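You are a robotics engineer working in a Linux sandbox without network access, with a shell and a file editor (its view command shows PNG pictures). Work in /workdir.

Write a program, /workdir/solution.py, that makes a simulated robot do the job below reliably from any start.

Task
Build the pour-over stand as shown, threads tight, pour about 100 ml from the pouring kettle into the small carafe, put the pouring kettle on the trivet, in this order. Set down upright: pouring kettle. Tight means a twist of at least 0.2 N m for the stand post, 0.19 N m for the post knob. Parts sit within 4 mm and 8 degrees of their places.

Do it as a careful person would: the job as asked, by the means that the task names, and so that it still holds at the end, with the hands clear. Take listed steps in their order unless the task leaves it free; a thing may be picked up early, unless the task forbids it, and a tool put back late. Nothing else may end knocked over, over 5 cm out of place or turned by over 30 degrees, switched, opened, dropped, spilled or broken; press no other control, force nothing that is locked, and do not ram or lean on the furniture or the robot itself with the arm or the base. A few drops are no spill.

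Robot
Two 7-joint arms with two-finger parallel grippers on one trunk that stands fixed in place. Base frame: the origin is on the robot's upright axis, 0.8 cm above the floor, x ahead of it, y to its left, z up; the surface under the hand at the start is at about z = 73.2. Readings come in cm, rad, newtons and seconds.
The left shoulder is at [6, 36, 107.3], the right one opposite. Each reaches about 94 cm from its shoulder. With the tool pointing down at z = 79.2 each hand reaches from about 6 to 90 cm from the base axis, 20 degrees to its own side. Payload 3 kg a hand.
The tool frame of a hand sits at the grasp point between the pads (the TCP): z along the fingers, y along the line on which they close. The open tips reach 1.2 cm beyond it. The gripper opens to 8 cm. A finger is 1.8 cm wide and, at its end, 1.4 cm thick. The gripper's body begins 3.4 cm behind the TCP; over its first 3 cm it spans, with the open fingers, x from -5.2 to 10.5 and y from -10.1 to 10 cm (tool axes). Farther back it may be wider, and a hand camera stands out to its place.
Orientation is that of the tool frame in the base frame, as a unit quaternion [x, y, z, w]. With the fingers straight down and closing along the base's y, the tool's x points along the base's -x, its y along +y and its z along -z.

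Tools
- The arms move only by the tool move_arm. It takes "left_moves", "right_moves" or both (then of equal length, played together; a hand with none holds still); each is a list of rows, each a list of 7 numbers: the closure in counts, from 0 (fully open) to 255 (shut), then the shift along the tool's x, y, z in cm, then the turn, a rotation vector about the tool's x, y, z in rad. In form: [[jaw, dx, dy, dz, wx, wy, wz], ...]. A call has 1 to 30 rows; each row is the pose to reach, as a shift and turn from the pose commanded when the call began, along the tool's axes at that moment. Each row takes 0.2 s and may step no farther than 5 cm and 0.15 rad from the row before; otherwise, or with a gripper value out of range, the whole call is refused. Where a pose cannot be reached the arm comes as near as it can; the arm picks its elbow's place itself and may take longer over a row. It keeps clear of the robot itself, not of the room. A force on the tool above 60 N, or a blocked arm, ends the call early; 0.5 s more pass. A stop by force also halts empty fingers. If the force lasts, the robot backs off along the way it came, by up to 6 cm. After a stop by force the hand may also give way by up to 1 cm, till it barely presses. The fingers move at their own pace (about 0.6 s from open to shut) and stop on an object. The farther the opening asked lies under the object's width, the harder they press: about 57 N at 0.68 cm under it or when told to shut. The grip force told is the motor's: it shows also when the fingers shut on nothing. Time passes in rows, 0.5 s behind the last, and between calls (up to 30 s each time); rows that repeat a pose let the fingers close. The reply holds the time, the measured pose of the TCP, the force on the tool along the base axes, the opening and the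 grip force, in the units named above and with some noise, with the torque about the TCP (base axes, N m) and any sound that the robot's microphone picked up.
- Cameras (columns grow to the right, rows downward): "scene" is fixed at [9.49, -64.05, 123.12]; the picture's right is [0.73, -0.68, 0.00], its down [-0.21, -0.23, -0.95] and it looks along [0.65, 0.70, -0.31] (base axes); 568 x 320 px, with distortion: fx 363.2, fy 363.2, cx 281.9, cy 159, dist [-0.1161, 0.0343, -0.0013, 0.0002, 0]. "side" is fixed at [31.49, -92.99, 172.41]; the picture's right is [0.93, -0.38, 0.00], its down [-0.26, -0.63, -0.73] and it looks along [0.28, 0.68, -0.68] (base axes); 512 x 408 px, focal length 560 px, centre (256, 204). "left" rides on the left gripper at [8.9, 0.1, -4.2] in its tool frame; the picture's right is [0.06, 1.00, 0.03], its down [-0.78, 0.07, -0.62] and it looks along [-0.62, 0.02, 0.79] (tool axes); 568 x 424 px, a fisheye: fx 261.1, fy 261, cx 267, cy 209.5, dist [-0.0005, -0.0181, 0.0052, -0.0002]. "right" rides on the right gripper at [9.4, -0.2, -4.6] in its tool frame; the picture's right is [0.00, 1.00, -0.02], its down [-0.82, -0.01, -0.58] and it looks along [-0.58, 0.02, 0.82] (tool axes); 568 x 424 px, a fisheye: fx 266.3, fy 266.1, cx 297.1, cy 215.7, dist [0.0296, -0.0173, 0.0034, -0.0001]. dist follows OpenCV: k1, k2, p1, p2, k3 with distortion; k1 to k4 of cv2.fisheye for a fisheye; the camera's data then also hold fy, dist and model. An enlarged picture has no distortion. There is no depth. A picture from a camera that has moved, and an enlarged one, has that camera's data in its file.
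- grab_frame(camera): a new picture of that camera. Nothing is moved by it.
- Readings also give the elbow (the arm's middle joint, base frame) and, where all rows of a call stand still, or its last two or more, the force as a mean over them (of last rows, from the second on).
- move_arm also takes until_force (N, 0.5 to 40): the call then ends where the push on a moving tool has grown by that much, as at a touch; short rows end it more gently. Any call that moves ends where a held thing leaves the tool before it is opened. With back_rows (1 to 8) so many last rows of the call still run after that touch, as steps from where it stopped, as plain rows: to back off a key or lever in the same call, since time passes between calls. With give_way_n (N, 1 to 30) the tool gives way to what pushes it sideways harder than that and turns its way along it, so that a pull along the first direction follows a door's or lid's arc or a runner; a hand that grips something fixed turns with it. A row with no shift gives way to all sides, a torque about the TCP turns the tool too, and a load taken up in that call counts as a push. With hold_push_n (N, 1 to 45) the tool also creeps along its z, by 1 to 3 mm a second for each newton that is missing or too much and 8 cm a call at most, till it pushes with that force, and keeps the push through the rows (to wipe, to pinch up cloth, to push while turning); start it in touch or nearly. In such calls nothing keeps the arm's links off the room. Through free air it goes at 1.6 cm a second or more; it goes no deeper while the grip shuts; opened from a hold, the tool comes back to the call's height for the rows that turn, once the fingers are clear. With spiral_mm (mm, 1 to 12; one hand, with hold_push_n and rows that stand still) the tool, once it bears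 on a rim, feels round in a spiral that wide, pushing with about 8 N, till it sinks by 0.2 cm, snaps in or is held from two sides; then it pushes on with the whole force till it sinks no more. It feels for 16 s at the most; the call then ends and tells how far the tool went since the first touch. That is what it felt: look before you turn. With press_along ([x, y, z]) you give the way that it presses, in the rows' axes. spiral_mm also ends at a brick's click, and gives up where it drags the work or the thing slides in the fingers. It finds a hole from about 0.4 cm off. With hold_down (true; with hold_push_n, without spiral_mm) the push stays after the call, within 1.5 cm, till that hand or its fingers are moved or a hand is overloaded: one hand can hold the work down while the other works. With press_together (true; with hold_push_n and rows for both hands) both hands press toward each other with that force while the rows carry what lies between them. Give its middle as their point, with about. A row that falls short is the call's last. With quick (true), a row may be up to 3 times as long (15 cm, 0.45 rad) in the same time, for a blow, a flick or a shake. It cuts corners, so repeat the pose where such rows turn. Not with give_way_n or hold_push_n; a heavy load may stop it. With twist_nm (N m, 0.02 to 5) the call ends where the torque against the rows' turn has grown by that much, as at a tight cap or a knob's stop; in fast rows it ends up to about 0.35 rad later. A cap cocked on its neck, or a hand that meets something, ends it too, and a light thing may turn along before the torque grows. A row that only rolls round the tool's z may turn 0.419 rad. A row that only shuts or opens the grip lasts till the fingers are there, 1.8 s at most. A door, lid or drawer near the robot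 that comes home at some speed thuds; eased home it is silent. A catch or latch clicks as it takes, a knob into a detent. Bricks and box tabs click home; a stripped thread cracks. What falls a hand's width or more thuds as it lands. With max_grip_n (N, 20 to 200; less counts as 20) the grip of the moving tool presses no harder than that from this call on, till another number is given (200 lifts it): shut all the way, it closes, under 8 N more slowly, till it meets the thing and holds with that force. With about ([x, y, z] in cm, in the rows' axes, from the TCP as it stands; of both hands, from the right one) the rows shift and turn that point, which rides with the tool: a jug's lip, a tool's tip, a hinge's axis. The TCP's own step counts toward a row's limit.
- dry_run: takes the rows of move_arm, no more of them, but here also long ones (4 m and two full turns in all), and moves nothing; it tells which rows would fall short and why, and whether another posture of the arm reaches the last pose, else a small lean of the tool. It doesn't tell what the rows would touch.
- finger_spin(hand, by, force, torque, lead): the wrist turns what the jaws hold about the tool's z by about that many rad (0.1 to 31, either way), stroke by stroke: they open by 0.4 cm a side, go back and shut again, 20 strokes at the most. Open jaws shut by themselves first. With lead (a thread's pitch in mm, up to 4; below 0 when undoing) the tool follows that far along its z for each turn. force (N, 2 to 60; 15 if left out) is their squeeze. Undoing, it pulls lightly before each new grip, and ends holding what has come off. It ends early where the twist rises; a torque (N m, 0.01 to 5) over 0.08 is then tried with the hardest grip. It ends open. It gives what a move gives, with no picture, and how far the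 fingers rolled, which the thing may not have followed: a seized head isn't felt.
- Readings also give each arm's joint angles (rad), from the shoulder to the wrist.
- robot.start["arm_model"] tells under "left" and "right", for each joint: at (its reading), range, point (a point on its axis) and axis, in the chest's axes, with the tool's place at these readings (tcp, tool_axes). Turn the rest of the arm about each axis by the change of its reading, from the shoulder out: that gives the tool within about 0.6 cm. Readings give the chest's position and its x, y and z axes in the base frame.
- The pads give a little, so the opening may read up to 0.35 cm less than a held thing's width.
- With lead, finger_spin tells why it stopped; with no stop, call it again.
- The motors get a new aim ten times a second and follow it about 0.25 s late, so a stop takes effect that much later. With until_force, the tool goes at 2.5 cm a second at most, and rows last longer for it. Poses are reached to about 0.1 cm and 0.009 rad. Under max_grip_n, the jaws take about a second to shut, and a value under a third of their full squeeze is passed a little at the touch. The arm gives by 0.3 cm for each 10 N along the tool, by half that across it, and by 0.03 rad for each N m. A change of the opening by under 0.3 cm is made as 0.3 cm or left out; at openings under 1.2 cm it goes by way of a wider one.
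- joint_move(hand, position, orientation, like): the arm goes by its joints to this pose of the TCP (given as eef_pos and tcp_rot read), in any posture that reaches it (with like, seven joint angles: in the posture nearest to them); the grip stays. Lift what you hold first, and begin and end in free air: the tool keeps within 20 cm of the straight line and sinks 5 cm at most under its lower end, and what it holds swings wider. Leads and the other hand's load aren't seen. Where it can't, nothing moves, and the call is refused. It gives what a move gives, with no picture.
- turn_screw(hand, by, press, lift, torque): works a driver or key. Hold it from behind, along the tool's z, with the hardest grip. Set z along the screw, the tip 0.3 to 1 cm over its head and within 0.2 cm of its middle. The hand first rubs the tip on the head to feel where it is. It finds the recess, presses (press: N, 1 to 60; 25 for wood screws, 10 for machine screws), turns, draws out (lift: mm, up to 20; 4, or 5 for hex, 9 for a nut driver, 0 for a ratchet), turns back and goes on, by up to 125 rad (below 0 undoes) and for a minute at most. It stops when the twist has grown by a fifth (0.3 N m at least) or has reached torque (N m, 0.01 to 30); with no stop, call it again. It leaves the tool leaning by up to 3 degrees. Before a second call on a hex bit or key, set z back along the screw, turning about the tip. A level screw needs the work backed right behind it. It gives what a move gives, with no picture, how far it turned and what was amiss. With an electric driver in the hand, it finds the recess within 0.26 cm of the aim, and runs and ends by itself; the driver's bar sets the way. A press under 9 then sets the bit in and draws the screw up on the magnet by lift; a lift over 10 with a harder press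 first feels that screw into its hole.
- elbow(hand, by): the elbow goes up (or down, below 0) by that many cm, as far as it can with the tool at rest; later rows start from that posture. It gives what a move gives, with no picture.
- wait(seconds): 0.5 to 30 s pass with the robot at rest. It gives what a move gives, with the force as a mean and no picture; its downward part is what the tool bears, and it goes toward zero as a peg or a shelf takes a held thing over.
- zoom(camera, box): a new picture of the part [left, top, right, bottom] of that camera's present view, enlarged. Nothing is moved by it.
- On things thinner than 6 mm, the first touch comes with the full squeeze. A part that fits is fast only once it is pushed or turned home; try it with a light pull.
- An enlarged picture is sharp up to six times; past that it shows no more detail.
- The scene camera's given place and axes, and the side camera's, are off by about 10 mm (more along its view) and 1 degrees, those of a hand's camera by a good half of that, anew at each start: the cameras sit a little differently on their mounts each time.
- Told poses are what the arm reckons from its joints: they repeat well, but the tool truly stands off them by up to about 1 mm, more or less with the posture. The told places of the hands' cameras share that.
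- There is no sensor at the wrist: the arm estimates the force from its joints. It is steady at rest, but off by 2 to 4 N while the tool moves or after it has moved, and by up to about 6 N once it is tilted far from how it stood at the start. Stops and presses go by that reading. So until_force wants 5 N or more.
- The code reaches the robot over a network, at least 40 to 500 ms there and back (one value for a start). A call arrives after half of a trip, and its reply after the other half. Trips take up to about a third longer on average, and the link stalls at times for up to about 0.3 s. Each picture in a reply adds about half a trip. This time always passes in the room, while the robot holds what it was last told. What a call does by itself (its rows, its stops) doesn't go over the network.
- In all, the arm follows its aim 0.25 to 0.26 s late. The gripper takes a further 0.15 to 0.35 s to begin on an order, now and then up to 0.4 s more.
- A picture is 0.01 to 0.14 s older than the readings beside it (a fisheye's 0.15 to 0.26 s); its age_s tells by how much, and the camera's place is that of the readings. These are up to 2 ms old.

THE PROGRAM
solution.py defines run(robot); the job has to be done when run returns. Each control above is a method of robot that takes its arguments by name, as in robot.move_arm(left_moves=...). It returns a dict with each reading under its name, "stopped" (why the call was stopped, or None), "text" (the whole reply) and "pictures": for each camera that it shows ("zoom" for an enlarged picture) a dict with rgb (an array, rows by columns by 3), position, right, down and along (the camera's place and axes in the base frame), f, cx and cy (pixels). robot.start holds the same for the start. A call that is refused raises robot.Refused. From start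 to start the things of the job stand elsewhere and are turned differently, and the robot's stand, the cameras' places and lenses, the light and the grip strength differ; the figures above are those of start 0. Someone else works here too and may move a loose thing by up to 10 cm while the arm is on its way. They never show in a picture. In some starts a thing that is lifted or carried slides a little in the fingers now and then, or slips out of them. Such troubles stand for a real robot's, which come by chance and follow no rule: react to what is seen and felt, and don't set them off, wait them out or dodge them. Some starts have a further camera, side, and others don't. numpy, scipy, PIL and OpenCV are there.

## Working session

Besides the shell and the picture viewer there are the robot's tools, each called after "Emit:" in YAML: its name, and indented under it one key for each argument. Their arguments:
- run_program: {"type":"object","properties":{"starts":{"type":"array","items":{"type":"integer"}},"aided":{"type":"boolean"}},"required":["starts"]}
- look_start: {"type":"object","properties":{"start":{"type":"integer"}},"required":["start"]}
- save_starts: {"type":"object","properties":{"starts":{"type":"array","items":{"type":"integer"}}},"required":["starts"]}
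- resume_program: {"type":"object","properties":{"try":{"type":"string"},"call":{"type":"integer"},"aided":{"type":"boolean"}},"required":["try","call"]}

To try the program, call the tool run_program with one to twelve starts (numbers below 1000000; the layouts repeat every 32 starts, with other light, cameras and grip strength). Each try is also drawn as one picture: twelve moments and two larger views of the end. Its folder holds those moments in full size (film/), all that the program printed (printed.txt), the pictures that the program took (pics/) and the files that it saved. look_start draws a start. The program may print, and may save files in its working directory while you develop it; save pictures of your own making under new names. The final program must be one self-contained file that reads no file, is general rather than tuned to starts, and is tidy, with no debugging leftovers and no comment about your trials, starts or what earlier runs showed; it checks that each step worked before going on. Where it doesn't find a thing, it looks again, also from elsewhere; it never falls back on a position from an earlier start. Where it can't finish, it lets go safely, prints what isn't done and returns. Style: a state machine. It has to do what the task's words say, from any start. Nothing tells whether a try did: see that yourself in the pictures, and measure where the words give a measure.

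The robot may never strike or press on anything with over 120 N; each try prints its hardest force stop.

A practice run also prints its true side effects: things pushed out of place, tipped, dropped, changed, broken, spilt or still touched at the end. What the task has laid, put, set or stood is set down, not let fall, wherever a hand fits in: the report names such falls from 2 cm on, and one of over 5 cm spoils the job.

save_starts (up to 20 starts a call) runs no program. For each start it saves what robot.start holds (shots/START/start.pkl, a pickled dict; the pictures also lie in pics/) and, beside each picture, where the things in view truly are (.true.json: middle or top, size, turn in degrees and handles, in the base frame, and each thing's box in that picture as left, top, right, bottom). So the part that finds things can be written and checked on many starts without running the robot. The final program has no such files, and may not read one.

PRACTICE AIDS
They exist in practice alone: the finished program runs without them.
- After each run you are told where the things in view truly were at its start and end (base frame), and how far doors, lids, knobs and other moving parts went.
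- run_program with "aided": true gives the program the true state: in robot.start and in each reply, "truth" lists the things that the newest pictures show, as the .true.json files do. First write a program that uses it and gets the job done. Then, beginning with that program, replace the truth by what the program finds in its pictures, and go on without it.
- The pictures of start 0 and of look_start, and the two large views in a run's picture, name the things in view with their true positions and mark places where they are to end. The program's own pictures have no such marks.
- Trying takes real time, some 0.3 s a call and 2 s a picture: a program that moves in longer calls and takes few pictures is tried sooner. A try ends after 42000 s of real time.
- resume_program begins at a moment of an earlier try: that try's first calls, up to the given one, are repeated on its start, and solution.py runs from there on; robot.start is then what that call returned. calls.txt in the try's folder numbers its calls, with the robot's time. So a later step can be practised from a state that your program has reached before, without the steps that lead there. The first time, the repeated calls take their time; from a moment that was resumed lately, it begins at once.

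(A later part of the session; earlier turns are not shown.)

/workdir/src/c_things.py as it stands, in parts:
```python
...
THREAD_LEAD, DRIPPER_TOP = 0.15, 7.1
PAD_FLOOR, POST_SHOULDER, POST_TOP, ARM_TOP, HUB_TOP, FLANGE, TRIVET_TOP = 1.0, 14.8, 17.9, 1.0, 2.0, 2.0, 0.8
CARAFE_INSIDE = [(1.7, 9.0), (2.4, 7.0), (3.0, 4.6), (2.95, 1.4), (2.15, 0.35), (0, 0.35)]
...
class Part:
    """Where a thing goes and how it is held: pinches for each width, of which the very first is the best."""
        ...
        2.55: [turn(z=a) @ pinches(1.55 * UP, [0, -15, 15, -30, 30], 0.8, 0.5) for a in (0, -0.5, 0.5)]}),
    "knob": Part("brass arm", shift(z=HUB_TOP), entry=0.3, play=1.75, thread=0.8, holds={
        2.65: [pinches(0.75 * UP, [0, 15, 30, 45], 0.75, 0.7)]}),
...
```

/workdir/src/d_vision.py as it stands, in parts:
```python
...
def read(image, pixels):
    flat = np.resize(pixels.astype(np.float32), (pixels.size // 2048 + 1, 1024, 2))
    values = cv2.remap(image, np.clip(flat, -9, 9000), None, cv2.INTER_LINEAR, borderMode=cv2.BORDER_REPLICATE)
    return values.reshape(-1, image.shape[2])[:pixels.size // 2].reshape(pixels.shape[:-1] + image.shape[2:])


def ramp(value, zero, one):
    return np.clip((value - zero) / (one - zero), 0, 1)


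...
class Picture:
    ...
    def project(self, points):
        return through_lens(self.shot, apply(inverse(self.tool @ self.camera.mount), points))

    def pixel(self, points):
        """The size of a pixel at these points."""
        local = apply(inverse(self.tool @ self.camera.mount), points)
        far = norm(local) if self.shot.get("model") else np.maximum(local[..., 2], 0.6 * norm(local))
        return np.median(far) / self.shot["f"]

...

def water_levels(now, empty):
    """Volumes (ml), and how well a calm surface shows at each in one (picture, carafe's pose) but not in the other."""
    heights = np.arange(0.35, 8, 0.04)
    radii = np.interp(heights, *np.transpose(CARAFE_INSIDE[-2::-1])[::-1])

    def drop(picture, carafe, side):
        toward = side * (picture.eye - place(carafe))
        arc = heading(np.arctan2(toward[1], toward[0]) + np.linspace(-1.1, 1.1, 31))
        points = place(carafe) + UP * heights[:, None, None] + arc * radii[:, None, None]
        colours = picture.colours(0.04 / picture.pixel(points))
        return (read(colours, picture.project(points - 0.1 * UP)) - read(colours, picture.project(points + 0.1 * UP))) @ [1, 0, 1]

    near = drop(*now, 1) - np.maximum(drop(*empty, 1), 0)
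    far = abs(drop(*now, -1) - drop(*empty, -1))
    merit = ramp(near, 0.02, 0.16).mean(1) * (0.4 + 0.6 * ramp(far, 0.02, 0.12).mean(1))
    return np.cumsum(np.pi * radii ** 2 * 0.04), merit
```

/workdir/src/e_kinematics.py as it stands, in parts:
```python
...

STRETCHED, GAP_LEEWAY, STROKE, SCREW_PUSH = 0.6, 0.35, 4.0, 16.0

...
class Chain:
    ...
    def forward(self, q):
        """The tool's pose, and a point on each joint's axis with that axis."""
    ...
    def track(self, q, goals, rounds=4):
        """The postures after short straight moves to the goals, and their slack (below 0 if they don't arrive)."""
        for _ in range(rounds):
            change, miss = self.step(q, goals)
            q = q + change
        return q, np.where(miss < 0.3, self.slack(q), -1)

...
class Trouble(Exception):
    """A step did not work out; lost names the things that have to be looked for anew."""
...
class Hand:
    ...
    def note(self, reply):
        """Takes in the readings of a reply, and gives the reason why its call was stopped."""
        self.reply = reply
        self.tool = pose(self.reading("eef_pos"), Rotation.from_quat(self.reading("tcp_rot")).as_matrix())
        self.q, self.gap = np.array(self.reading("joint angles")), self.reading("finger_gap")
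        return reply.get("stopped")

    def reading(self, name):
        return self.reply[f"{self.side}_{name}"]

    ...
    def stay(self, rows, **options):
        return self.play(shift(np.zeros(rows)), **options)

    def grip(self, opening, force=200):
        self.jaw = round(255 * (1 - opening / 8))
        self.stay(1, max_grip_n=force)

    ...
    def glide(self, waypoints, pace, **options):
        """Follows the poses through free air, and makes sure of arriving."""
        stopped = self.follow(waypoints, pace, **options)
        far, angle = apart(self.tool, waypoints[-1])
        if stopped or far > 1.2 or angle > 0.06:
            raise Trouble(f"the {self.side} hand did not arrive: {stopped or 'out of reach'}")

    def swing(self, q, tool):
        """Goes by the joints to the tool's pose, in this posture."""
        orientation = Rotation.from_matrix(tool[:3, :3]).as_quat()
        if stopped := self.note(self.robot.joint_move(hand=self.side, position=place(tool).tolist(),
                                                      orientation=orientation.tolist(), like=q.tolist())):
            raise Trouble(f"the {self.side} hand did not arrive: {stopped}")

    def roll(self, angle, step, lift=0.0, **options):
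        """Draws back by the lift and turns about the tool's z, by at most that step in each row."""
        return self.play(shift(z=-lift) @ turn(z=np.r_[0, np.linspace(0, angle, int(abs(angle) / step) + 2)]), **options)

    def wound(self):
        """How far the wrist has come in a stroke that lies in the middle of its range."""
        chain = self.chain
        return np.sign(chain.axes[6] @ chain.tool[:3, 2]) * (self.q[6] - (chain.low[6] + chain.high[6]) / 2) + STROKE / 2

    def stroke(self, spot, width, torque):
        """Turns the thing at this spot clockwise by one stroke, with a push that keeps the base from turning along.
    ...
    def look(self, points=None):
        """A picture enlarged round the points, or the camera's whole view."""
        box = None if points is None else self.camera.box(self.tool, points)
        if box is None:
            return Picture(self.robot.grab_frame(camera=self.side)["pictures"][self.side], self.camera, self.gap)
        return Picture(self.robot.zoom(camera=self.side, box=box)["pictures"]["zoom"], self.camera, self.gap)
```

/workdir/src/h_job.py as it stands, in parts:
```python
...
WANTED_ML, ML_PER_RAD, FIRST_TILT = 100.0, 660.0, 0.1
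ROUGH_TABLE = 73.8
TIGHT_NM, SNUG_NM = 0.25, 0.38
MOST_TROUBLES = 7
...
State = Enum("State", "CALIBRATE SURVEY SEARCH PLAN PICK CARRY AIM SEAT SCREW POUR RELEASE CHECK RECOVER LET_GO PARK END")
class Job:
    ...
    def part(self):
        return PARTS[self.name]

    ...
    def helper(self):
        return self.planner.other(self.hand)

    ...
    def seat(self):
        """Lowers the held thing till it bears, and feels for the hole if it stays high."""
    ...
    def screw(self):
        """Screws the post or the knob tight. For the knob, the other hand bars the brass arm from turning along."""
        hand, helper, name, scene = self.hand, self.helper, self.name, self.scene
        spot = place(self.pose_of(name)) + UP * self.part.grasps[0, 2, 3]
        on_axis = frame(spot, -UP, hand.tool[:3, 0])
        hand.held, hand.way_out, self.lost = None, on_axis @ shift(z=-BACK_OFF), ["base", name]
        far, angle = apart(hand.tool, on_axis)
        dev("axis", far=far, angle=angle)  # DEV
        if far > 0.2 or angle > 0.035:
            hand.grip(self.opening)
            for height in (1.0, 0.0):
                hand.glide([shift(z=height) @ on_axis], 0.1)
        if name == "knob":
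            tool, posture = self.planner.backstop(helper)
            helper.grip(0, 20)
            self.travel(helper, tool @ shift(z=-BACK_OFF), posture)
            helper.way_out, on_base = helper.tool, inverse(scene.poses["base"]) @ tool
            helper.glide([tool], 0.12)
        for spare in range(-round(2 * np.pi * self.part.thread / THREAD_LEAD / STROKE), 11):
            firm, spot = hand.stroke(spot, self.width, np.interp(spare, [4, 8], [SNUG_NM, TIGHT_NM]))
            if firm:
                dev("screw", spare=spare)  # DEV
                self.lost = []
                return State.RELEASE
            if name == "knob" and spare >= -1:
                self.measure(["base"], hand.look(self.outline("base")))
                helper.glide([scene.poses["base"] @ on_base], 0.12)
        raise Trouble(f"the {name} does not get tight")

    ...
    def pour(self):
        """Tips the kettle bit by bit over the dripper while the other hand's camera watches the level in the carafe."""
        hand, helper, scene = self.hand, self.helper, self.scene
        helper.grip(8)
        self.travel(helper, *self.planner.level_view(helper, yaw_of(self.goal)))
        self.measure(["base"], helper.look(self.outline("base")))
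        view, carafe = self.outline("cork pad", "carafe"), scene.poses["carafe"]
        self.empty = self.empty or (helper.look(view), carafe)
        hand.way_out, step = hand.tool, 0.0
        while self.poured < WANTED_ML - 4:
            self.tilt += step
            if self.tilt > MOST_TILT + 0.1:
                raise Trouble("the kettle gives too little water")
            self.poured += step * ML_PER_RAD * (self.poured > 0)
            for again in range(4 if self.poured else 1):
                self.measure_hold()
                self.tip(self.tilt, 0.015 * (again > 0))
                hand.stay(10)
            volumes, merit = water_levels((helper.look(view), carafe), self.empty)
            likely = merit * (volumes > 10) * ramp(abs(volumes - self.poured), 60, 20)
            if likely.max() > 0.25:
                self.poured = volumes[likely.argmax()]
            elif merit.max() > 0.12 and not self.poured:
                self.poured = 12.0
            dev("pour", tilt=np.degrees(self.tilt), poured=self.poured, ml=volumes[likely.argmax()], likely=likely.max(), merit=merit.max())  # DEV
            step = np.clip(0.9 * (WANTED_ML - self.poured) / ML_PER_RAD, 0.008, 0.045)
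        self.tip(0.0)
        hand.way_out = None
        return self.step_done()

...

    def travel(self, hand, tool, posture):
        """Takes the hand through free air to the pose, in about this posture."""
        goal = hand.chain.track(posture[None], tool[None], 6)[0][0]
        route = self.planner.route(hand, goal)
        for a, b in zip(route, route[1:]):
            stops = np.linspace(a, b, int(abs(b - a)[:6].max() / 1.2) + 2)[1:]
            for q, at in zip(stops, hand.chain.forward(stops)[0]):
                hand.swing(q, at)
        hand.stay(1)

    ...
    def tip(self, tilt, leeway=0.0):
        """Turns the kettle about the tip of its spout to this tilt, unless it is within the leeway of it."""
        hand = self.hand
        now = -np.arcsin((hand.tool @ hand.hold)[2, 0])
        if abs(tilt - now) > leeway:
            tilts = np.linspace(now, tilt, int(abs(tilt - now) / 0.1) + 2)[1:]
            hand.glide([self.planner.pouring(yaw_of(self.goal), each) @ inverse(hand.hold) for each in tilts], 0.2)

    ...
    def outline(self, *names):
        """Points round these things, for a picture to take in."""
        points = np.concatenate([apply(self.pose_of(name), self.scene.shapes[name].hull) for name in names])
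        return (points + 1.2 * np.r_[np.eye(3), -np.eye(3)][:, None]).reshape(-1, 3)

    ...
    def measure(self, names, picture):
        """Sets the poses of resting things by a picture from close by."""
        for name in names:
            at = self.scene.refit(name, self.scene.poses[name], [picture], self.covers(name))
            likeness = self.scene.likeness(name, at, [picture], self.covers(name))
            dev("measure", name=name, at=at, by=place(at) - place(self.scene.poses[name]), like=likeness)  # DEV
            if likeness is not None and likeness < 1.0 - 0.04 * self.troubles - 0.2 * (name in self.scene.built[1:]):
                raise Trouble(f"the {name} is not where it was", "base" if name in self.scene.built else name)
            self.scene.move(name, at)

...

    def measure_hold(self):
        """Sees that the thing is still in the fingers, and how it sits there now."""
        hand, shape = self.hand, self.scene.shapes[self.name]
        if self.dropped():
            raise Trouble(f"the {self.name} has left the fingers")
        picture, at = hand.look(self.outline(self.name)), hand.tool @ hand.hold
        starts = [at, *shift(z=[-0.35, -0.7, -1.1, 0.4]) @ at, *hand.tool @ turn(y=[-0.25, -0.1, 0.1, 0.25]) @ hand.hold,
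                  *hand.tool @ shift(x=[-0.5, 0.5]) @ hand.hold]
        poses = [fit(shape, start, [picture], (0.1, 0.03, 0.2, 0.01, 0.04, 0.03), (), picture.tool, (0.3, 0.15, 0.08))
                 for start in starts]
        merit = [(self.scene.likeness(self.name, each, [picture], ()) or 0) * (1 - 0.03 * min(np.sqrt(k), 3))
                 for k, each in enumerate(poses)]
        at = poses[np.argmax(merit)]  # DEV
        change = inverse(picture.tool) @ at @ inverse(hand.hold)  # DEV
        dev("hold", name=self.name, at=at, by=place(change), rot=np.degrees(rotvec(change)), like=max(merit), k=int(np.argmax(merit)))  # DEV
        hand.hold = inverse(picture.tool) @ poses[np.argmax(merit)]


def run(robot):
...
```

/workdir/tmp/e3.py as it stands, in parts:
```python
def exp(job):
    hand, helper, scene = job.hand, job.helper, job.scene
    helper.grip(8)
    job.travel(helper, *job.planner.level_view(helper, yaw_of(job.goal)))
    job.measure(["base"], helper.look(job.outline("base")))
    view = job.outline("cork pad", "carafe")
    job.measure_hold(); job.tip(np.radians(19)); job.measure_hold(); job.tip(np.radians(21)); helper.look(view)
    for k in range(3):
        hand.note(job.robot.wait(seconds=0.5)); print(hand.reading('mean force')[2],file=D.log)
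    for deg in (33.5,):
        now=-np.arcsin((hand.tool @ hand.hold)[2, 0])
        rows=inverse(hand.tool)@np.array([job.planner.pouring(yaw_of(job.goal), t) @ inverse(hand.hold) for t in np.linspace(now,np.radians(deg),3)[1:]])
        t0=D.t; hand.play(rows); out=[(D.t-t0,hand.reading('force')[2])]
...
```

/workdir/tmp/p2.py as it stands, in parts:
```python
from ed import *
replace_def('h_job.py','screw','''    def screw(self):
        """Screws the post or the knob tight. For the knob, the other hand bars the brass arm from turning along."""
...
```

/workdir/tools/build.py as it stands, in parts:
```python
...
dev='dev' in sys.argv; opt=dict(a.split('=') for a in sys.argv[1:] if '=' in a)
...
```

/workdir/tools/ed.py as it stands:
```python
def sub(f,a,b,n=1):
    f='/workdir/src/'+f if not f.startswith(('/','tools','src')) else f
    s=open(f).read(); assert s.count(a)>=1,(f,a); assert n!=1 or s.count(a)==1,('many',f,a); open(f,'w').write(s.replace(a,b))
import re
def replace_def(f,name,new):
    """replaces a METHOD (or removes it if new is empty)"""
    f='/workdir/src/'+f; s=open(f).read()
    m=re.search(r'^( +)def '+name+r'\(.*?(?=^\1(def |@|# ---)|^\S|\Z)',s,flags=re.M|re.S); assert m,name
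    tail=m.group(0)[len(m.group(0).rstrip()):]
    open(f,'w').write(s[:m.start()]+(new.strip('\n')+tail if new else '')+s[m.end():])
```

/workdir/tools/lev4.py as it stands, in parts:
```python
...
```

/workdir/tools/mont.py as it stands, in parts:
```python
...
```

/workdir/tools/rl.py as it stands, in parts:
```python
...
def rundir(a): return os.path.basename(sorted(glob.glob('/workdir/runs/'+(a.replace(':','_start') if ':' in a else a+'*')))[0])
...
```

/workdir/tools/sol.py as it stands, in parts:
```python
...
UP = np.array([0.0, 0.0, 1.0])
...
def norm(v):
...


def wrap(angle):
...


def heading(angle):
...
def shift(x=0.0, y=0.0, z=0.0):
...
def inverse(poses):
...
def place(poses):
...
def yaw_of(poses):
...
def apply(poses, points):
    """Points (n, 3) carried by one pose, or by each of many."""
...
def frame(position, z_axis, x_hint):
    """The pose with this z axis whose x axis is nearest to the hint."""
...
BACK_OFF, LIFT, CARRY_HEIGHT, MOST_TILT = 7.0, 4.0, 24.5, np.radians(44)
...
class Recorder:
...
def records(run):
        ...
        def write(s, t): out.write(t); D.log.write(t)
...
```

```bash
cd /workdir/tools; cat > /tmp/j2.py <<'E'
import sys; sys.path.insert(0,'/workdir/tools')
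from rl import *
n=0
for r in records(rundir('043:0')):
    if r[0]=='snap' and n>=255: print('  ',r[2]['state'])
    if r[0]=='call':
        n+=1
        if n>=255 and 'left_eef_pos' in r[3]: print(n,r[1],np.array(r[3]['left_joint angles']),r[3]['left_eef_pos'],np.array(r[2].get('like',0)))
E
python /tmp/j2.py; tail -15 ../runs/043_start0/log.txt | cut -c1-120; tail -12 ../runs/043_start0/calls.txt | cut -c1-250
```

```text
255 move_arm [ 0.58  0.95  0.1   1.46 -0.12  0.74 -3.03] [61.99, -7.76, 75.6] 0
256 move_arm [ 0.57  0.86  0.11  1.5  -0.12  0.79 -3.03] [62.0, -7.77, 79.64] 0
   CARRY
258 joint_move [ 0.8   0.47  0.23  1.09 -0.49  1.11 -1.98] [54.86, -24.18, 127.94] [ 0.81  0.46  0.22  1.1  -0.49  1.1  -1.98]
   RECOVER
   SEARCH
   PLAN
   CARRY
   RECOVER
   SEARCH
   PLAN
   CARRY
   RECOVER
RECOVER ['brass arm'] left  call 258 t 452.1 cpu 40 cost 0.9
SEARCH ['brass arm'] left  call 258 t 452.1 cpu 40 cost 0.9
PLAN ['brass arm'] left  call 258 t 452.1 cpu 40 cost 0.9
CARRY ['brass arm'] left  call 258 t 452.1 cpu 40 cost 0.9
    hold p60 brass arm by=[ 0.02 -0.01  0.01] rot=[ 0.05 -0.1   0.03] like=1.35 k=0 err=[ 0.01  0.02 -0.  ]
    REFUSED joint_move it found no way there; nothing moved
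Trouble in CARRY: it found no way there; nothing moved
RECOVER ['brass arm'] left  call 259 t 452.1 cpu 40 cost 0.8
SEARCH ['brass arm'] left  call 259 t 452.1 cpu 40 cost 0.8
PLAN ['brass arm'] left  call 259 t 452.1 cpu 40 cost 0.8
CARRY ['brass arm'] left  call 259 t 452.1 cpu 40 cost 0.8
    hold p61 brass arm by=[ 0.02 -0.01 -0.01] rot=[ 0.06  0.06 -0.07] like=1.3 k=0 err=[0.03 0.03 0.1 ]
    REFUSED joint_move it found no way there; nothing moved
Trouble in CARRY: it found no way there; nothing moved
poured 0 cpu 40
249 435.4 s joint_move
250 438.9 s joint_move
251 439.7 s move_arm
252 439.7 s grab_frame
253 439.9 s zoom
254 444.9 s move_arm
255 446.1 s move_arm
256 448.4 s move_arm
257 448.5 s zoom
258 452.1 s joint_move
259 452.2 s zoom
260 452.7 s zoom
```

```bash
cd /workdir && cat > /tmp/ed1.py <<'E'
from ed import *
import re
sub('c_things.py','Part("brass arm", shift(z=HUB_TOP), entry=0.3','Part("post", shift(z=POST_SHOULDER + HUB_TOP), entry=0.3')
sub('h_job.py','''likeness < 1.0 - 0.04 * self.troubles - 0.2 * (name in self.scene.built[1:]):''','''likeness < (0.9 if name in ("base", "post", "brass arm") else 0.7) - 0.04 * self.troubles:''')
s=open('/workdir/src/d_vision.py').read()
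s=s[:s.index('def water_levels')]+'''def water_levels(now, empty):
    """Compares two (picture, carafe's pose). Tells whether the floor has turned blue with water, and gives volumes (ml)
    with how well the far edge of a calm surface shows at each as the topmost change."""
    heights = np.arange(0.35, 8, 0.04)
    radii = np.interp(heights, *np.transpose(CARAFE_INSIDE[-2::-1])[::-1])

    def edges_and_floor(picture, carafe):
        away = place(carafe) - picture.eye
        ways = heading(np.arctan2(away[1], away[0]) + np.linspace(-1, 1, 31))
        arcs = place(carafe) + UP * heights[:, None, None] + ways * radii[:, None, None]
        disc = place(carafe) + UP * heights[0] + np.r_[ways, -ways] * np.linspace(0.5, 1.7, 4)[:, None, None]
        colours = picture.colours(0.04 / picture.pixel(arcs))
        under, over, floor = (read(colours, picture.project(points)) for points in (arcs - 0.11 * UP, arcs + 0.11 * UP, disc))
        return under - over, np.median(floor, (0, 1)) - np.median(over[heights > 5], (0, 1))

    (edges, floor), (old_edges, old_floor) = edges_and_floor(*now), edges_and_floor(*empty)
    light, red, yellow = np.moveaxis(edges - old_edges, -1, 0)
    change = 0.6 * abs(light) - red - yellow - 0.3 * ndimage.maximum_filter1d(norm(old_edges), 5, 0)
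    merit = ndimage.gaussian_filter1d((0.7 * ramp(change, 0.02, 0.09) + 0.3 * ramp(change, 0.02, 0.4)).mean(1), 1.5)
    higher = np.r_[np.maximum.accumulate(merit[::-1])[::-1][10:], np.zeros(10)]
    return sum((old_floor - floor)[1:]) > 0.065, np.cumsum(np.pi * radii ** 2 * 0.04), merit - higher
'''
open('/workdir/src/d_vision.py','w').write(s)

replace_def('e_kinematics.py','swing','''    def swing(self, start, goal):
        """Goes by the joints from one posture to another; a long or refused move is halved, a short refused one goes by rows."""
        tool, length = self.chain.forward(goal[None])[0][0], abs(goal - start)[:6].max()
        if length < 1.2:
            orientation = Rotation.from_matrix(tool[:3, :3]).as_quat()
            with suppress(self.robot.Refused):
                if stopped := self.note(self.robot.joint_move(hand=self.side, position=place(tool).tolist(),
                                                              orientation=orientation.tolist(), like=goal.tolist())):
                    raise Trouble(f"the {self.side} hand did not arrive: {stopped}")
                return
        if length < 0.2:
            self.glide(self.chain.forward(np.linspace(start, goal, 5)[1:])[0], 0.3, until_force=12)
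        else:
            self.swing(start, (start + goal) / 2)
            self.swing((start + goal) / 2, goal)
''')
replace_def('h_job.py','travel','''    def travel(self, hand, tool, posture):
        """Takes the hand through free air to the pose, in about this posture."""
        route = self.planner.route(hand, hand.chain.track(posture[None], tool[None], 6)[0][0])
        for start, goal in zip(route, route[1:]):
            hand.swing(start, goal)
        hand.stay(1)
''')
replace_def('e_kinematics.py','stroke','''    def stroke(self, spot, width, torque, push):
        """Turns the thing at this spot clockwise by one stroke, with a push that keeps the base from turning along.
        Gives how many times running (of four) it withstood the torque, how far the hand turned and how far it sank."""
        self.grip(0)
        if abs(self.gap - width) > GAP_LEEWAY:
            raise Trouble("the fingers missed the thing to be screwed")
        before, top, withstood = self.wound(), self.tool[2, 3], 0
        for angle, step, twist in [(np.clip(STROKE - before, 0.1, STROKE), 0.16, min(torque, 0.32)), (0.3, 0.03, torque),
                                   (0.15, 0.02, torque), (0.15, 0.02, torque)]:
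            if "torque" not in (self.roll(angle, step, hold_push_n=push, twist_nm=twist) or ""):
                break
            withstood += 1
        turned, sunk = self.wound() - before, top - self.tool[2, 3]
        dev("stroke", turned=turned, dz=sunk, n=withstood, off=place(self.tool) - spot, force=self.reading("force"), gap=self.gap)  # DEV
        sunk = np.clip(sunk, 0, max(turned, 0) * THREAD_LEAD / (2 * np.pi))
        self.grip(width + 2)
        self.roll(0 if withstood == 4 else -self.wound(), 0.4, 0.08 * push)  # the push has left the arm's aim below the hand
        self.glide([frame(spot - UP * sunk, -UP, self.tool[:3, 0])], 0.2)
        return withstood, turned, sunk
''')
sub('e_kinematics.py','STRETCHED, GAP_LEEWAY, STROKE, SCREW_PUSH = 0.6, 0.35, 4.0, 16.0','STRETCHED, GAP_LEEWAY, STROKE = 0.6, 0.35, 4.0')
s=open('/workdir/src/h_job.py').read()
a,b=s.index('        for spare in range(-round('),s.index('        raise Trouble(f"the {name} does not get tight")')
s=s[:a]+'''        to_go, vain = 2 * np.pi * self.part.thread / THREAD_LEAD, 0
        while vain < 9:
            ease = ramp(vain, 2, 6)
            withstood, turned, sunk = hand.stroke(spot, self.width, SNUG_NM + ease * (TIGHT_NM - SNUG_NM), SCREW_PUSH * (1 - ease / 2))
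            spot, to_go, yaw = spot - UP * sunk, to_go - turned, yaw_of(scene.poses["base"])
            vain = vain + 1 if turned < 1.2 or to_go < -2.5 * STROKE else 0
            if withstood < 4 and (withstood or to_go < STROKE):
                self.measure(["base"], hand.look(self.outline("base")))
            dragged = wrap(yaw - yaw_of(scene.poses["base"]))  # the pressed base turns along only under more than a tight twist
            if withstood == 4 or dragged > (0.055 if withstood else 0.14):
                dev("screw", to_go=to_go, vain=vain, dragged=dragged)  # DEV
                self.lost = []
                return State.RELEASE
            if norm((axis := place(scene.seat(name))[:2]) - spot[:2]) > 0.35:
                spot[:2] = axis
                hand.glide([frame(spot, -UP, hand.tool[:3, 0])], 0.1)
            if name == "knob" and to_go < STROKE:
                helper.glide([scene.poses["base"] @ on_base], 0.12)
'''+s[b:]
s=s.replace('TIGHT_NM, SNUG_NM = 0.25, 0.38','TIGHT_NM, SNUG_NM, SCREW_PUSH = 0.25, 0.38, 16.0')
a,b=s.index('        view, carafe = self.outline("cork pad", "carafe"), scene.poses["carafe"]'),s.index('        self.tip(0.0)')
s=s[:a]+'''        view, carafe = self.outline("cork pad", "carafe"), scene.poses["carafe"]
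        self.empty = self.empty or (helper.look(view), carafe)
        hand.way_out, step, looks = hand.tool, 0.0, 0
        while looks or self.poured < WANTED_ML - 4:
            if not looks:
                self.tilt, expected = self.tilt + step, self.poured + step * ML_PER_RAD
            if self.tilt > MOST_TILT + 0.1:
                raise Trouble("the kettle gives too little water")
            self.measure_hold(0.3)
            self.tip(self.tilt, 0.01 * bool(looks))
            hand.stay(10)
            wet, volumes, merit = water_levels((helper.look(view), carafe), self.empty)
            merit *= (volumes > 12) * (0.4 + 0.6 * ramp(abs(volumes - expected), 60, 25))
            self.poured = volumes[merit.argmax()] if merit.max() > 0.2 else expected * wet
            dev("pour", tilt=np.degrees(self.tilt), poured=self.poured, ml=volumes[merit.argmax()], wet=wet, merit=merit.max())  # DEV
            looks = (looks + 1) % 4 if 0 < self.poured < WANTED_ML + 1 else 0  # the water runs on for a while after each step
            step = np.clip(0.85 * (WANTED_ML + 1 - self.poured) / ML_PER_RAD, 0.007, 0.04)
'''+s[b:]
s=s.replace('''    def measure_hold(self):
        """Sees that the thing is still in the fingers, and how it sits there now."""''','''    def measure_hold(self, leeway=0.0):
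        """Sees that the thing is still in the fingers, and notes how it sits there if it has moved by more than the leeway."""''')
s=s.replace('''        at = poses[np.argmax(merit)]  # DEV
''','''        hold = inverse(picture.tool) @ poses[np.argmax(merit)]
        at = poses[np.argmax(merit)]  # DEV
''').replace('''        hand.hold = inverse(picture.tool) @ poses[np.argmax(merit)]
''','''        if norm(apply(hold, shape.hull) - apply(hand.hold, shape.hull)).max() > leeway:
            hand.hold = hold
''')
open('/workdir/src/h_job.py','w').write(s)
E
PYTHONPATH=tools python /tmp/ed1.py && python tools/build.py dev && cat tools/sim.py | head -60
```

```text
1955 lines
"""sim.py [starts]: runs the state machine on kinematics alone (no vision), from surveyed scenes"""
from rl import *
SC={s:f'034:{s}' for s in (0,1,2,3,4,5,6,7,9,11,12)}; SC.update({14:'035:14',15:'035:15',10:'028',8:'036:8',13:'036:13'})
def mock(job,out):
    def swing(h,q,tool): h.t+=abs(q-h.q).max()*3+.5; h.q,h.tool=q.copy(),tool.copy()
    def follow(h,way,pace,**o):
        if 'until_force' in o and h.held: way=[shift(z=0.7)@way[-1]]
        a=h.tool
        for b in way:
            far,ang=apart(a,b)
            for s in np.linspace(0,1,int(far/2+ang/.1)+2)[1:]:
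                q,sl=h.chain.track(h.q[None],blend(a,b,s)[None])
                if sl[0]<0: out.append(f'[SLACK {job.state.name} {sl[0]:.2f}]')
                h.q=q[0]
            a=b
        h.tool=a.copy()
    def grip(h,o,f=200): h.gap=o if o else (job.width if h is job.hand else 0)
    Hand.swing,Hand.follow,Hand.grip=swing,follow,grip
    Hand.stay=lambda h,n,**o:None; Hand.look=lambda h,p=None:None
    def stroke(h,s,w,t): h.follow([shift(z=-job.part.thread)@h.tool],1); h.follow([h.tool@turn(z=(1.3*len(job.todo)%4-h.wound())/2)],1); return True,s
    Hand.stroke=stroke
    for h in job.hands: h.t=0
    job.measure=job.measure_hold=job.check_surroundings=lambda *a:None
    job.check=job.step_done
    def pour():
        hand,helper,scene=job.hand,job.helper,job.scene; helper.grip(8)
        job.travel(helper,*job.planner.level_view(helper,yaw_of(job.goal))); out.append('view%.1f'%job.planner.last_cost)
        job.tip(MOST_TILT); r=job.planner.arm_room(hand,hand.q[None])[0]
        if r<1.5: out.append('[ARMS %.1f]'%r)
        job.tip(0.); return job.step_done()
    job.pour=pour
def simulate(job,first='cork pad'):
    out=[]; mock(job,out); job.todo=list(STEPS)[list(STEPS).index(first):]; job.scene=job.planner.scene=job.scene.foreseen(first.replace('water','kettle')); job.troubles=0; job.stops=None; t=time.process_time()
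    while job.state is not State.END:
        st=job.state
        try: job.state=getattr(job,st.name.lower())()
        except Trouble as e: out.append(f'TROUBLE {st.name}: {e}'); break
        if st is State.PLAN and job.state is State.PICK: out.append('%s:%s%s%.1f'%(job.name[:4],job.hand.side[0].upper(),'v'*(job.stops is not None),job.planner.last_cost))
        if st is State.SCREW and job.name=='knob': out.append('stop%.1f'%job.planner.last_cost)
    return ' '.join(out)+' | swing %.0f cpu %.0f'%(sum(h.t for h in job.hands),time.process_time()-t)
if __name__=='__main__':
    from multiprocessing import Pool
    first=[a for a in sys.argv[1:] if not a.isdigit()]
    def one(s): return f'{s} '+simulate(job_at(SC[s],state='PLAN'),*first)
    with Pool(2) as p:
        for l in p.imap(one,[int(v) for v in sys.argv[1:] if v.isdigit()] or range(16)): print(l,flush=True)
```

```bash
cd /workdir && python - <<'E'
s=open('tools/sim.py').read()
s=s.replace("def swing(h,q,tool): h.t+=abs(q-h.q).max()*3+.5; h.q,h.tool=q.copy(),tool.copy()","def swing(h,a,q): h.t+=abs(q-h.q).max()*3+.5; h.q,h.tool=q.copy(),h.chain.forward(q[None])[0][0]")
s=s.replace("def stroke(h,s,w,t):","def stroke(h,s,w,t,p):").replace("return True,s","return 4,1,0")
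open('tools/sim.py','w').write(s)
E
cd tools && python sim.py 3 10 && cd .. && grep -n "^OPT" solution.py
```

```text
3 cork:L4.0 cara:L1.6 post:Lv18.0 post:Lv10.4 post:L1.6 bras:L2.5 knob:L2.1 stop2.8 drip:L1.8 kett:L3.9 view3.9 | swing 115 cpu 27
10 cork:L1.8 cara:L1.5 post:Lv9.5 post:L1.6 bras:L1.7 knob:L2.1 stop2.8 drip:L1.8 kett:L1.9 view1.9 | swing 106 cpu 20
1886:OPT={}
```

Emit:
run_program:
  starts: [0,1,2,4,5,6,8,9]
  aided: true

```text
start 0: the program ran to its end; ended at 903 s after 531 calls; force stops 0; side effects: none; picture: runs/046_start0/film.png
truly, at the start (base frame, cm): cork pad middle [62.5, 13.9, 73.9], turned -75.0 degrees; small carafe middle [70.0, 16.1, 79.3], turned -132.0 degrees; brass arm middle [59.6, -2.7, 74.2], turned 116.0 degrees; cone dripper middle [81.8, 12.9, 76.7], turned -177.0 degrees; stand post middle [62.6, 27.8, 74.6], turned -170.0 degrees; post knob middle [58.8, 20.1, 74.1], turned -63.0 degrees; pouring kettle middle [76.2, -31.9, 78.3], turned -170.0 degrees; trivet top [71.3, -19.2, 73.9], turned 174.0 degrees
truly, at the end (base frame, cm): cork pad middle [77.1, -4.7, 75.3], turned -33.0 degrees; small carafe middle [77.1, -4.7, 81.8], turned 16.0 degrees; brass arm middle [74.7, -1.7, 90.7], turned -46.0 degrees; cone dripper middle [77.3, -4.5, 92.0], turned -164.0 degrees; stand post middle [70.9, 2.2, 83.9], turned -47.0 degrees; post knob middle [70.9, 2.2, 92.6], turned -103.0 degrees; pouring kettle middle [71.9, -18.9, 79.1], turned -150.0 degrees; trivet top [71.3, -19.2, 73.9], turned 174.0 degrees
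truly, parts that move: sample box inner wall turns from 90 (shut) to 0 (open) degrees: -0 at the start, -0 to -0 on the way, -0 at the end; sample box wall top turns from 90 (shut) to 0 (open) degrees: -0 at the start, -0 to -0 on the way, -0 at the end; sample box front wall turns from 90 (shut) to 0 (open) degrees: -0 at the start, -0 to -0 on the way, -0 at the end; sample box left front ear turns from 90 (shut) to 0 (open) degrees: -0 at the start, -0 to -0 on the way, -0 at the end; sample box right front ear turns from 90 (shut) to 0 (open) degrees: -0 at the start, -0 to -0 on the way, -0 at the end; sample box left side turns from 90 (shut) to 0 (open) degrees: -0 at the start, -0 to -0 on the way, -0 at the end; sample box right side turns from 90 (shut) to 0 (open) degrees: -0 at the start, -0 to -0 on the way, -0 at the end
Trouble in CHECK: the carafe is not in its place
Trouble in CHECK: the carafe is not in its place
poured 108 cpu 53

start 1: the program ran to its end; ended at 853 s after 481 calls; force stops 0; side effects: none; picture: runs/046_start1/film.png
truly, at the start (base frame, cm): cork pad middle [66.8, 25.3, 73.9], turned -93.0 degrees; small carafe middle [73.5, 40.3, 79.4], turned -32.0 degrees; brass arm middle [67.0, 9.7, 74.2], turned -76.0 degrees; cone dripper middle [89.3, 29.6, 76.8], turned -49.0 degrees; stand post middle [72.3, 32.6, 74.7], turned 141.0 degrees; post knob middle [60.7, 35.6, 74.2], turned 170.0 degrees; pouring kettle middle [79.8, -18.2, 78.4], turned -162.0 degrees; trivet top [71.8, -7.5, 74.0], turned -155.0 degrees
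truly, at the end (base frame, cm): cork pad middle [83.1, 9.6, 75.3], turned -167.0 degrees; small carafe middle [82.9, 9.5, 81.9], turned -140.0 degrees; brass arm middle [80.5, 12.4, 90.7], turned -47.0 degrees; cone dripper middle [83.2, 9.6, 92.1], turned -22.0 degrees; stand post middle [76.8, 16.4, 84.0], turned -96.0 degrees; post knob middle [76.8, 16.4, 92.7], turned 157.0 degrees; pouring kettle middle [72.4, -7.7, 79.2], turned 178.0 degrees; trivet top [71.8, -7.5, 74.0], turned -155.0 degrees
truly, parts that move: sample box inner wall turns from 90 (shut) to 0 (open) degrees: -0 at the start, -0 to -0 on the way, -0 at the end; sample box wall top turns from 90 (shut) to 0 (open) degrees: -0 at the start, -0 to -0 on the way, -0 at the end; sample box front wall turns from 90 (shut) to 0 (open) degrees: -0 at the start, -0 to -0 on the way, -0 at the end; sample box right front ear turns from 90 (shut) to 0 (open) degrees: -0 at the start, -0 to -0 on the way, -0 at the end; sample box left front ear turns from 90 (shut) to 0 (open) degrees: -0 at the start, -0 to -0 on the way, -0 at the end; sample box right side turns from 90 (shut) to 0 (open) degrees: -0 at the start, -0 to -0 on the way, -0 at the end
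poured 109 cpu 43

start 2: the program ran to its end; ended at 889 s after 495 calls; force stops 0; side effects: none; picture: runs/046_start2/film.png
truly, at the start (base frame, cm): cork pad middle [81.1, 22.1, 75.1], turned 99.0 degrees; small carafe middle [71.6, 21.5, 80.6], turned -105.0 degrees; brass arm middle [60.2, 0.7, 75.4], turned -90.0 degrees; cone dripper middle [81.3, 12.2, 78.0], turned 119.0 degrees; stand post middle [61.4, 26.7, 75.7], turned 152.0 degrees; post knob middle [58.4, 12.8, 75.4], turned -38.0 degrees; pouring kettle middle [81.5, -25.2, 79.5], turned 174.0 degrees; trivet top [61.4, -20.0, 75.1], turned -160.0 degrees
truly, at the end (base frame, cm): cork pad middle [72.1, -7.2, 76.5], turned -24.0 degrees; small carafe middle [72.2, -7.3, 83.1], turned -147.0 degrees; brass arm middle [72.8, -3.4, 91.9], turned -104.0 degrees; cone dripper middle [72.0, -7.1, 93.3], turned 107.0 degrees; stand post middle [74.1, 1.9, 85.2], turned -50.0 degrees; post knob middle [74.1, 1.9, 93.9], turned -55.0 degrees; pouring kettle middle [61.6, -19.5, 80.3], turned -119.0 degrees; trivet top [61.4, -20.0, 75.1], turned -160.0 degrees
truly, parts that move: sample box inner wall turns from 90 (shut) to 0 (open) degrees: -0 at the start, -0 to -0 on the way, -0 at the end; sample box wall top turns from 90 (shut) to 0 (open) degrees: -0 at the start, -0 to -0 on the way, -0 at the end; sample box left front ear turns from 90 (shut) to 0 (open) degrees: -0 at the start, -0 to -0 on the way, -0 at the end; sample box front wall turns from 90 (shut) to 0 (open) degrees: -0 at the start, -0 to -0 on the way, -0 at the end; sample box right front ear turns from 90 (shut) to 0 (open) degrees: -0 at the start, -0 to -0 on the way, -0 at the end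; sample box right side turns from 90 (shut) to 0 (open) degrees: -0 at the start, -0 to -0 on the way, -0 at the end
poured 107 cpu 60

start 4: the program ran to its end; ended at 950 s after 477 calls; force stops 0; side effects: none; picture: runs/046_start4/film.png
truly, at the start (base frame, cm): cork pad middle [67.6, 12.4, 75.4], turned -108.0 degrees; small carafe middle [70.7, 28.1, 80.9], turned 96.0 degrees; brass arm middle [62.8, -1.0, 75.7], turned -106.0 degrees; cone dripper middle [84.6, 13.8, 78.3], turned -122.0 degrees; stand post middle [75.2, 14.9, 76.1], turned -38.0 degrees; post knob middle [82.7, 25.7, 75.7], turned -4.0 degrees; pouring kettle middle [72.4, -28.9, 79.8], turned -35.0 degrees; trivet top [62.1, -14.9, 75.4], turned -178.0 degrees
truly, at the end (base frame, cm): cork pad middle [77.6, -5.5, 76.8], turned -121.0 degrees; small carafe middle [77.7, -5.5, 83.4], turned 19.0 degrees; brass arm middle [77.5, -1.5, 92.2], turned -87.0 degrees; cone dripper middle [77.7, -5.4, 93.6], turned -106.0 degrees; stand post middle [77.3, 3.9, 85.5], turned -43.0 degrees; post knob middle [77.3, 3.9, 94.2], turned -94.0 degrees; pouring kettle middle [61.3, -14.8, 80.6], turned -17.0 degrees; trivet top [62.1, -14.9, 75.4], turned -178.0 degrees
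truly, parts that move: sample box inner wall turns from 90 (shut) to 0 (open) degrees: -0 at the start, -0 to -0 on the way, -0 at the end; sample box wall top turns from 90 (shut) to 0 (open) degrees: -0 at the start, -0 to -0 on the way, -0 at the end; sample box right front ear turns from 90 (shut) to 0 (open) degrees: -0 at the start, -0 to -0 on the way, -0 at the end; sample box left front ear turns from 90 (shut) to 0 (open) degrees: -0 at the start, -0 to -0 on the way, -0 at the end; sample box front wall turns from 90 (shut) to 0 (open) degrees: -0 at the start, -0 to -0 on the way, -0 at the end; sample box right side turns from 90 (shut) to 0 (open) degrees: -0 at the start, -0 to -0 on the way, -0 at the end; sample box left side turns from 90 (shut) to 0 (open) degrees: -0 at the start, -0 to -0 on the way, -0 at the end
poured 108 cpu 49

start 5: the program ran to its end; ended at 791 s after 445 calls; force stops 0; side effects: none; picture: runs/046_start5/film.png
truly, at the start (base frame, cm): cork pad middle [59.7, 18.9, 74.9], turned -106.0 degrees; small carafe middle [61.8, 36.4, 80.3], turned -125.0 degrees; brass arm middle [56.7, 7.5, 75.2], turned -70.0 degrees; cone dripper middle [70.3, 22.7, 77.8], turned 102.0 degrees; stand post middle [84.3, 22.6, 75.6], turned 54.0 degrees; post knob middle [59.0, 26.8, 75.1], turned 11.0 degrees; pouring kettle middle [65.4, -24.3, 79.3], turned 9.0 degrees; trivet top [60.0, -9.5, 74.9], turned 167.0 degrees
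truly, at the end (base frame, cm): cork pad middle [72.6, 2.7, 76.3], turned -142.0 degrees; small carafe middle [72.5, 2.6, 82.8], turned -177.0 degrees; brass arm middle [71.9, 6.4, 91.7], turned -83.0 degrees; cone dripper middle [93.2, -25.8, 77.8], turned 133.0 degrees; stand post middle [71.1, 11.8, 84.9], turned -139.0 degrees; post knob middle [71.1, 11.7, 93.6], turned -3.0 degrees; pouring kettle middle [65.4, -24.3, 79.3], turned 9.0 degrees; trivet top [60.0, -9.5, 74.9], turned 167.0 degrees; lid middle [100.7, 66.2, 101.1], turned -124.0 degrees; pour-over stand leaflet middle [102.3, 14.7, 87.5], turned -94.0 degrees; stand base middle [72.1, 5.8, 75.7], turned -81.0 degrees; orange marmalade jar middle [100.7, 66.2, 96.3], turned -124.0 degrees
truly, parts that move: sample box inner wall turns from 90 (shut) to 0 (open) degrees: -0 at the start, -0 to -0 on the way, -0 at the end; sample box wall top turns from 90 (shut) to 0 (open) degrees: -0 at the start, -0 to -0 on the way, -0 at the end; sample box front wall turns from 90 (shut) to 0 (open) degrees: -0 at the start, -0 to -0 on the way, -0 at the end; sample box left front ear turns from 90 (shut) to 0 (open) degrees: -0 at the start, -0 to -0 on the way, -0 at the end; sample box right front ear turns from 90 (shut) to 0 (open) degrees: -0 at the start, -0 to -0 on the way, -0 at the end; sample box left side turns from 90 (shut) to 0 (open) degrees: -0 at the start, -0 to -0 on the way, -0 at the end; sample box right side turns from 90 (shut) to 0 (open) degrees: -0 at the start, -0 to -0 on the way, -0 at the end; sample box back wall turns from 90 (shut) to 0 (open) degrees: -0 at the start, -0 to -0 on the way, -0 at the end
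Trouble in PICK: the fingers missed the brass arm
Trouble in CHECK: the base is not where it was
Trouble in PICK: the dripper has been moved
Trouble in SEARCH: not found: dripper
Trouble in SEARCH: not found: dripper
Trouble in SEARCH: not found: dripper
poured 0 cpu 64

start 6: the program ran to its end; ended at 170 s after 103 calls; force stops 0; side effects: po post is still touched; picture: runs/046_start6/film.png
truly, at the start (base frame, cm): cork pad middle [63.3, 16.2, 74.2], turned 178.0 degrees; small carafe middle [84.6, 28.1, 79.6], turned 121.0 degrees; brass arm middle [63.9, 2.7, 74.5], turned -95.0 degrees; cone dripper middle [85.0, 15.5, 77.0], turned -131.0 degrees; stand post middle [73.3, 28.0, 74.9], turned 27.0 degrees; post knob middle [70.3, 12.2, 74.4], turned 2.0 degrees; pouring kettle middle [76.1, -29.2, 78.6], turned -6.0 degrees; trivet top [63.6, -15.4, 74.2], turned -170.0 degrees
truly, at the end (base frame, cm): cork pad middle [76.0, -4.0, 75.6], turned -179.0 degrees; small carafe middle [75.9, -4.0, 82.1], turned 45.0 degrees; brass arm middle [63.9, 2.7, 74.5], turned -95.0 degrees; cone dripper middle [85.0, 15.5, 77.0], turned -131.0 degrees; stand post middle [73.3, 27.8, 78.8], turned 19.0 degrees; post knob middle [70.3, 12.2, 74.4], turned 2.0 degrees; pouring kettle middle [76.1, -29.2, 78.6], turned -6.0 degrees; trivet top [63.6, -15.4, 74.2], turned -170.0 degrees; stand base middle [75.9, -0.8, 75.0], turned -90.0 degrees; trivet middle [63.6, -15.4, 73.9], turned -80.0 degrees
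truly, parts that move: sample box inner wall turns from 90 (shut) to 0 (open) degrees: -0 at the start, -0 to -0 on the way, -0 at the end; sample box wall top turns from 90 (shut) to 0 (open) degrees: -0 at the start, -0 to -0 on the way, -0 at the end; sample box front wall turns from 90 (shut) to 0 (open) degrees: -0 at the start, -0 to -0 on the way, -0 at the end; sample box left front ear turns from 90 (shut) to 0 (open) degrees: -0 at the start, -0 to -0 on the way, -0 at the end; sample box right front ear turns from 90 (shut) to 0 (open) degrees: -0 at the start, -0 to -0 on the way, -0 at the end
Trouble in CARRY: no way was found to set the post down
Trouble in CARRY: no way was found to set the post down
Trouble in CARRY: no way was found to set the post down
Trouble in CARRY: no way was found to set the post down
Trouble in CARRY: no way was found to set the post down
Trouble in CARRY: no way was found to set the post down
poured 0 cpu 23

start 8: the program ran to its end; ended at 928 s after 456 calls; force stops 0; side effects: none; picture: runs/046_start8/film.png
truly, at the start (base frame, cm): cork pad middle [63.4, -7.0, 74.0], turned -89.0 degrees; small carafe middle [67.0, 5.3, 79.5], turned -16.0 degrees; brass arm middle [58.6, -17.2, 74.3], turned -96.0 degrees; cone dripper middle [85.3, -9.8, 76.9], turned -164.0 degrees; stand post middle [72.0, -9.6, 74.7], turned 28.0 degrees; post knob middle [61.5, 1.0, 74.3], turned -115.0 degrees; pouring kettle middle [58.5, -51.6, 78.4], turned 9.0 degrees; trivet top [56.0, -34.2, 74.0], turned 147.0 degrees
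truly, at the end (base frame, cm): cork pad middle [70.7, -25.5, 75.4], turned -112.0 degrees; small carafe middle [70.6, -25.7, 82.0], turned -44.0 degrees; brass arm middle [74.0, -23.6, 90.8], turned -146.0 degrees; cone dripper middle [70.7, -25.8, 92.2], turned -131.0 degrees; stand post middle [78.5, -20.6, 84.1], turned 93.0 degrees; post knob middle [78.5, -20.6, 92.8], turned -145.0 degrees; pouring kettle middle [56.2, -34.4, 79.2], turned 105.0 degrees; trivet top [56.0, -34.2, 74.0], turned 147.0 degrees
truly, parts that move: sample box inner wall turns from 90 (shut) to 0 (open) degrees: -0 at the start, -0 to -0 on the way, -0 at the end; sample box wall top turns from 90 (shut) to 0 (open) degrees: -0 at the start, -0 to -0 on the way, -0 at the end; sample box left front ear turns from 90 (shut) to 0 (open) degrees: -0 at the start, -0 to -0 on the way, -0 at the end; sample box front wall turns from 90 (shut) to 0 (open) degrees: -0 at the start, -0 to -0 on the way, -0 at the end; sample box right front ear turns from 90 (shut) to 0 (open) degrees: -0 at the start, -0 to -0 on the way, -0 at the end; sample box left side turns from 90 (shut) to 0 (open) degrees: -0 at the start, -0 to -0 on the way, -0 at the end
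poured 110 cpu 48

start 9: the program ran to its end; ended at 902 s after 480 calls; force stops 0; side effects: none; picture: runs/046_start9/film.png
truly, at the start (base frame, cm): cork pad middle [60.9, -3.4, 75.6], turned -94.0 degrees; small carafe middle [71.5, 6.7, 81.1], turned 127.0 degrees; brass arm middle [57.9, -15.1, 75.9], turned -98.0 degrees; cone dripper middle [87.2, -0.7, 78.5], turned 92.0 degrees; stand post middle [67.4, -2.2, 76.4], turned -33.0 degrees; post knob middle [59.4, 9.4, 75.9], turned -79.0 degrees; pouring kettle middle [73.1, -45.7, 80.1], turned 112.0 degrees; trivet top [58.0, -33.1, 75.7], turned -178.0 degrees
truly, at the end (base frame, cm): cork pad middle [70.5, -22.9, 77.0], turned -144.0 degrees; small carafe middle [70.4, -22.8, 83.6], turned 72.0 degrees; brass arm middle [72.9, -19.9, 92.4], turned -123.0 degrees; cone dripper middle [70.7, -23.1, 93.8], turned 71.0 degrees; stand post middle [75.8, -15.4, 85.7], turned -74.0 degrees; post knob middle [75.8, -15.4, 94.4], turned -146.0 degrees; pouring kettle middle [58.3, -33.5, 80.9], turned 135.0 degrees; trivet top [58.0, -33.1, 75.7], turned -178.0 degrees
truly, parts that move: sample box inner wall turns from 90 (shut) to 0 (open) degrees: -0 at the start, -0 to -0 on the way, -0 at the end; sample box wall top turns from 90 (shut) to 0 (open) degrees: -0 at the start, -0 to -0 on the way, -0 at the end; sample box left front ear turns from 90 (shut) to 0 (open) degrees: -0 at the start, -0 to -0 on the way, -0 at the end; sample box front wall turns from 90 (shut) to 0 (open) degrees: -0 at the start, -0 to -0 on the way, -0 at the end; sample box right front ear turns from 90 (shut) to 0 (open) degrees: -0 at the start, -0 to -0 on the way, -0 at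 the end; sample box right side turns from 90 (shut) to 0 (open) degrees: -0 at the start, -0 to -0 on the way, -0 at the end
Trouble in SEAT: the carafe did not come to rest in its place
poured 108 cpu 50
```

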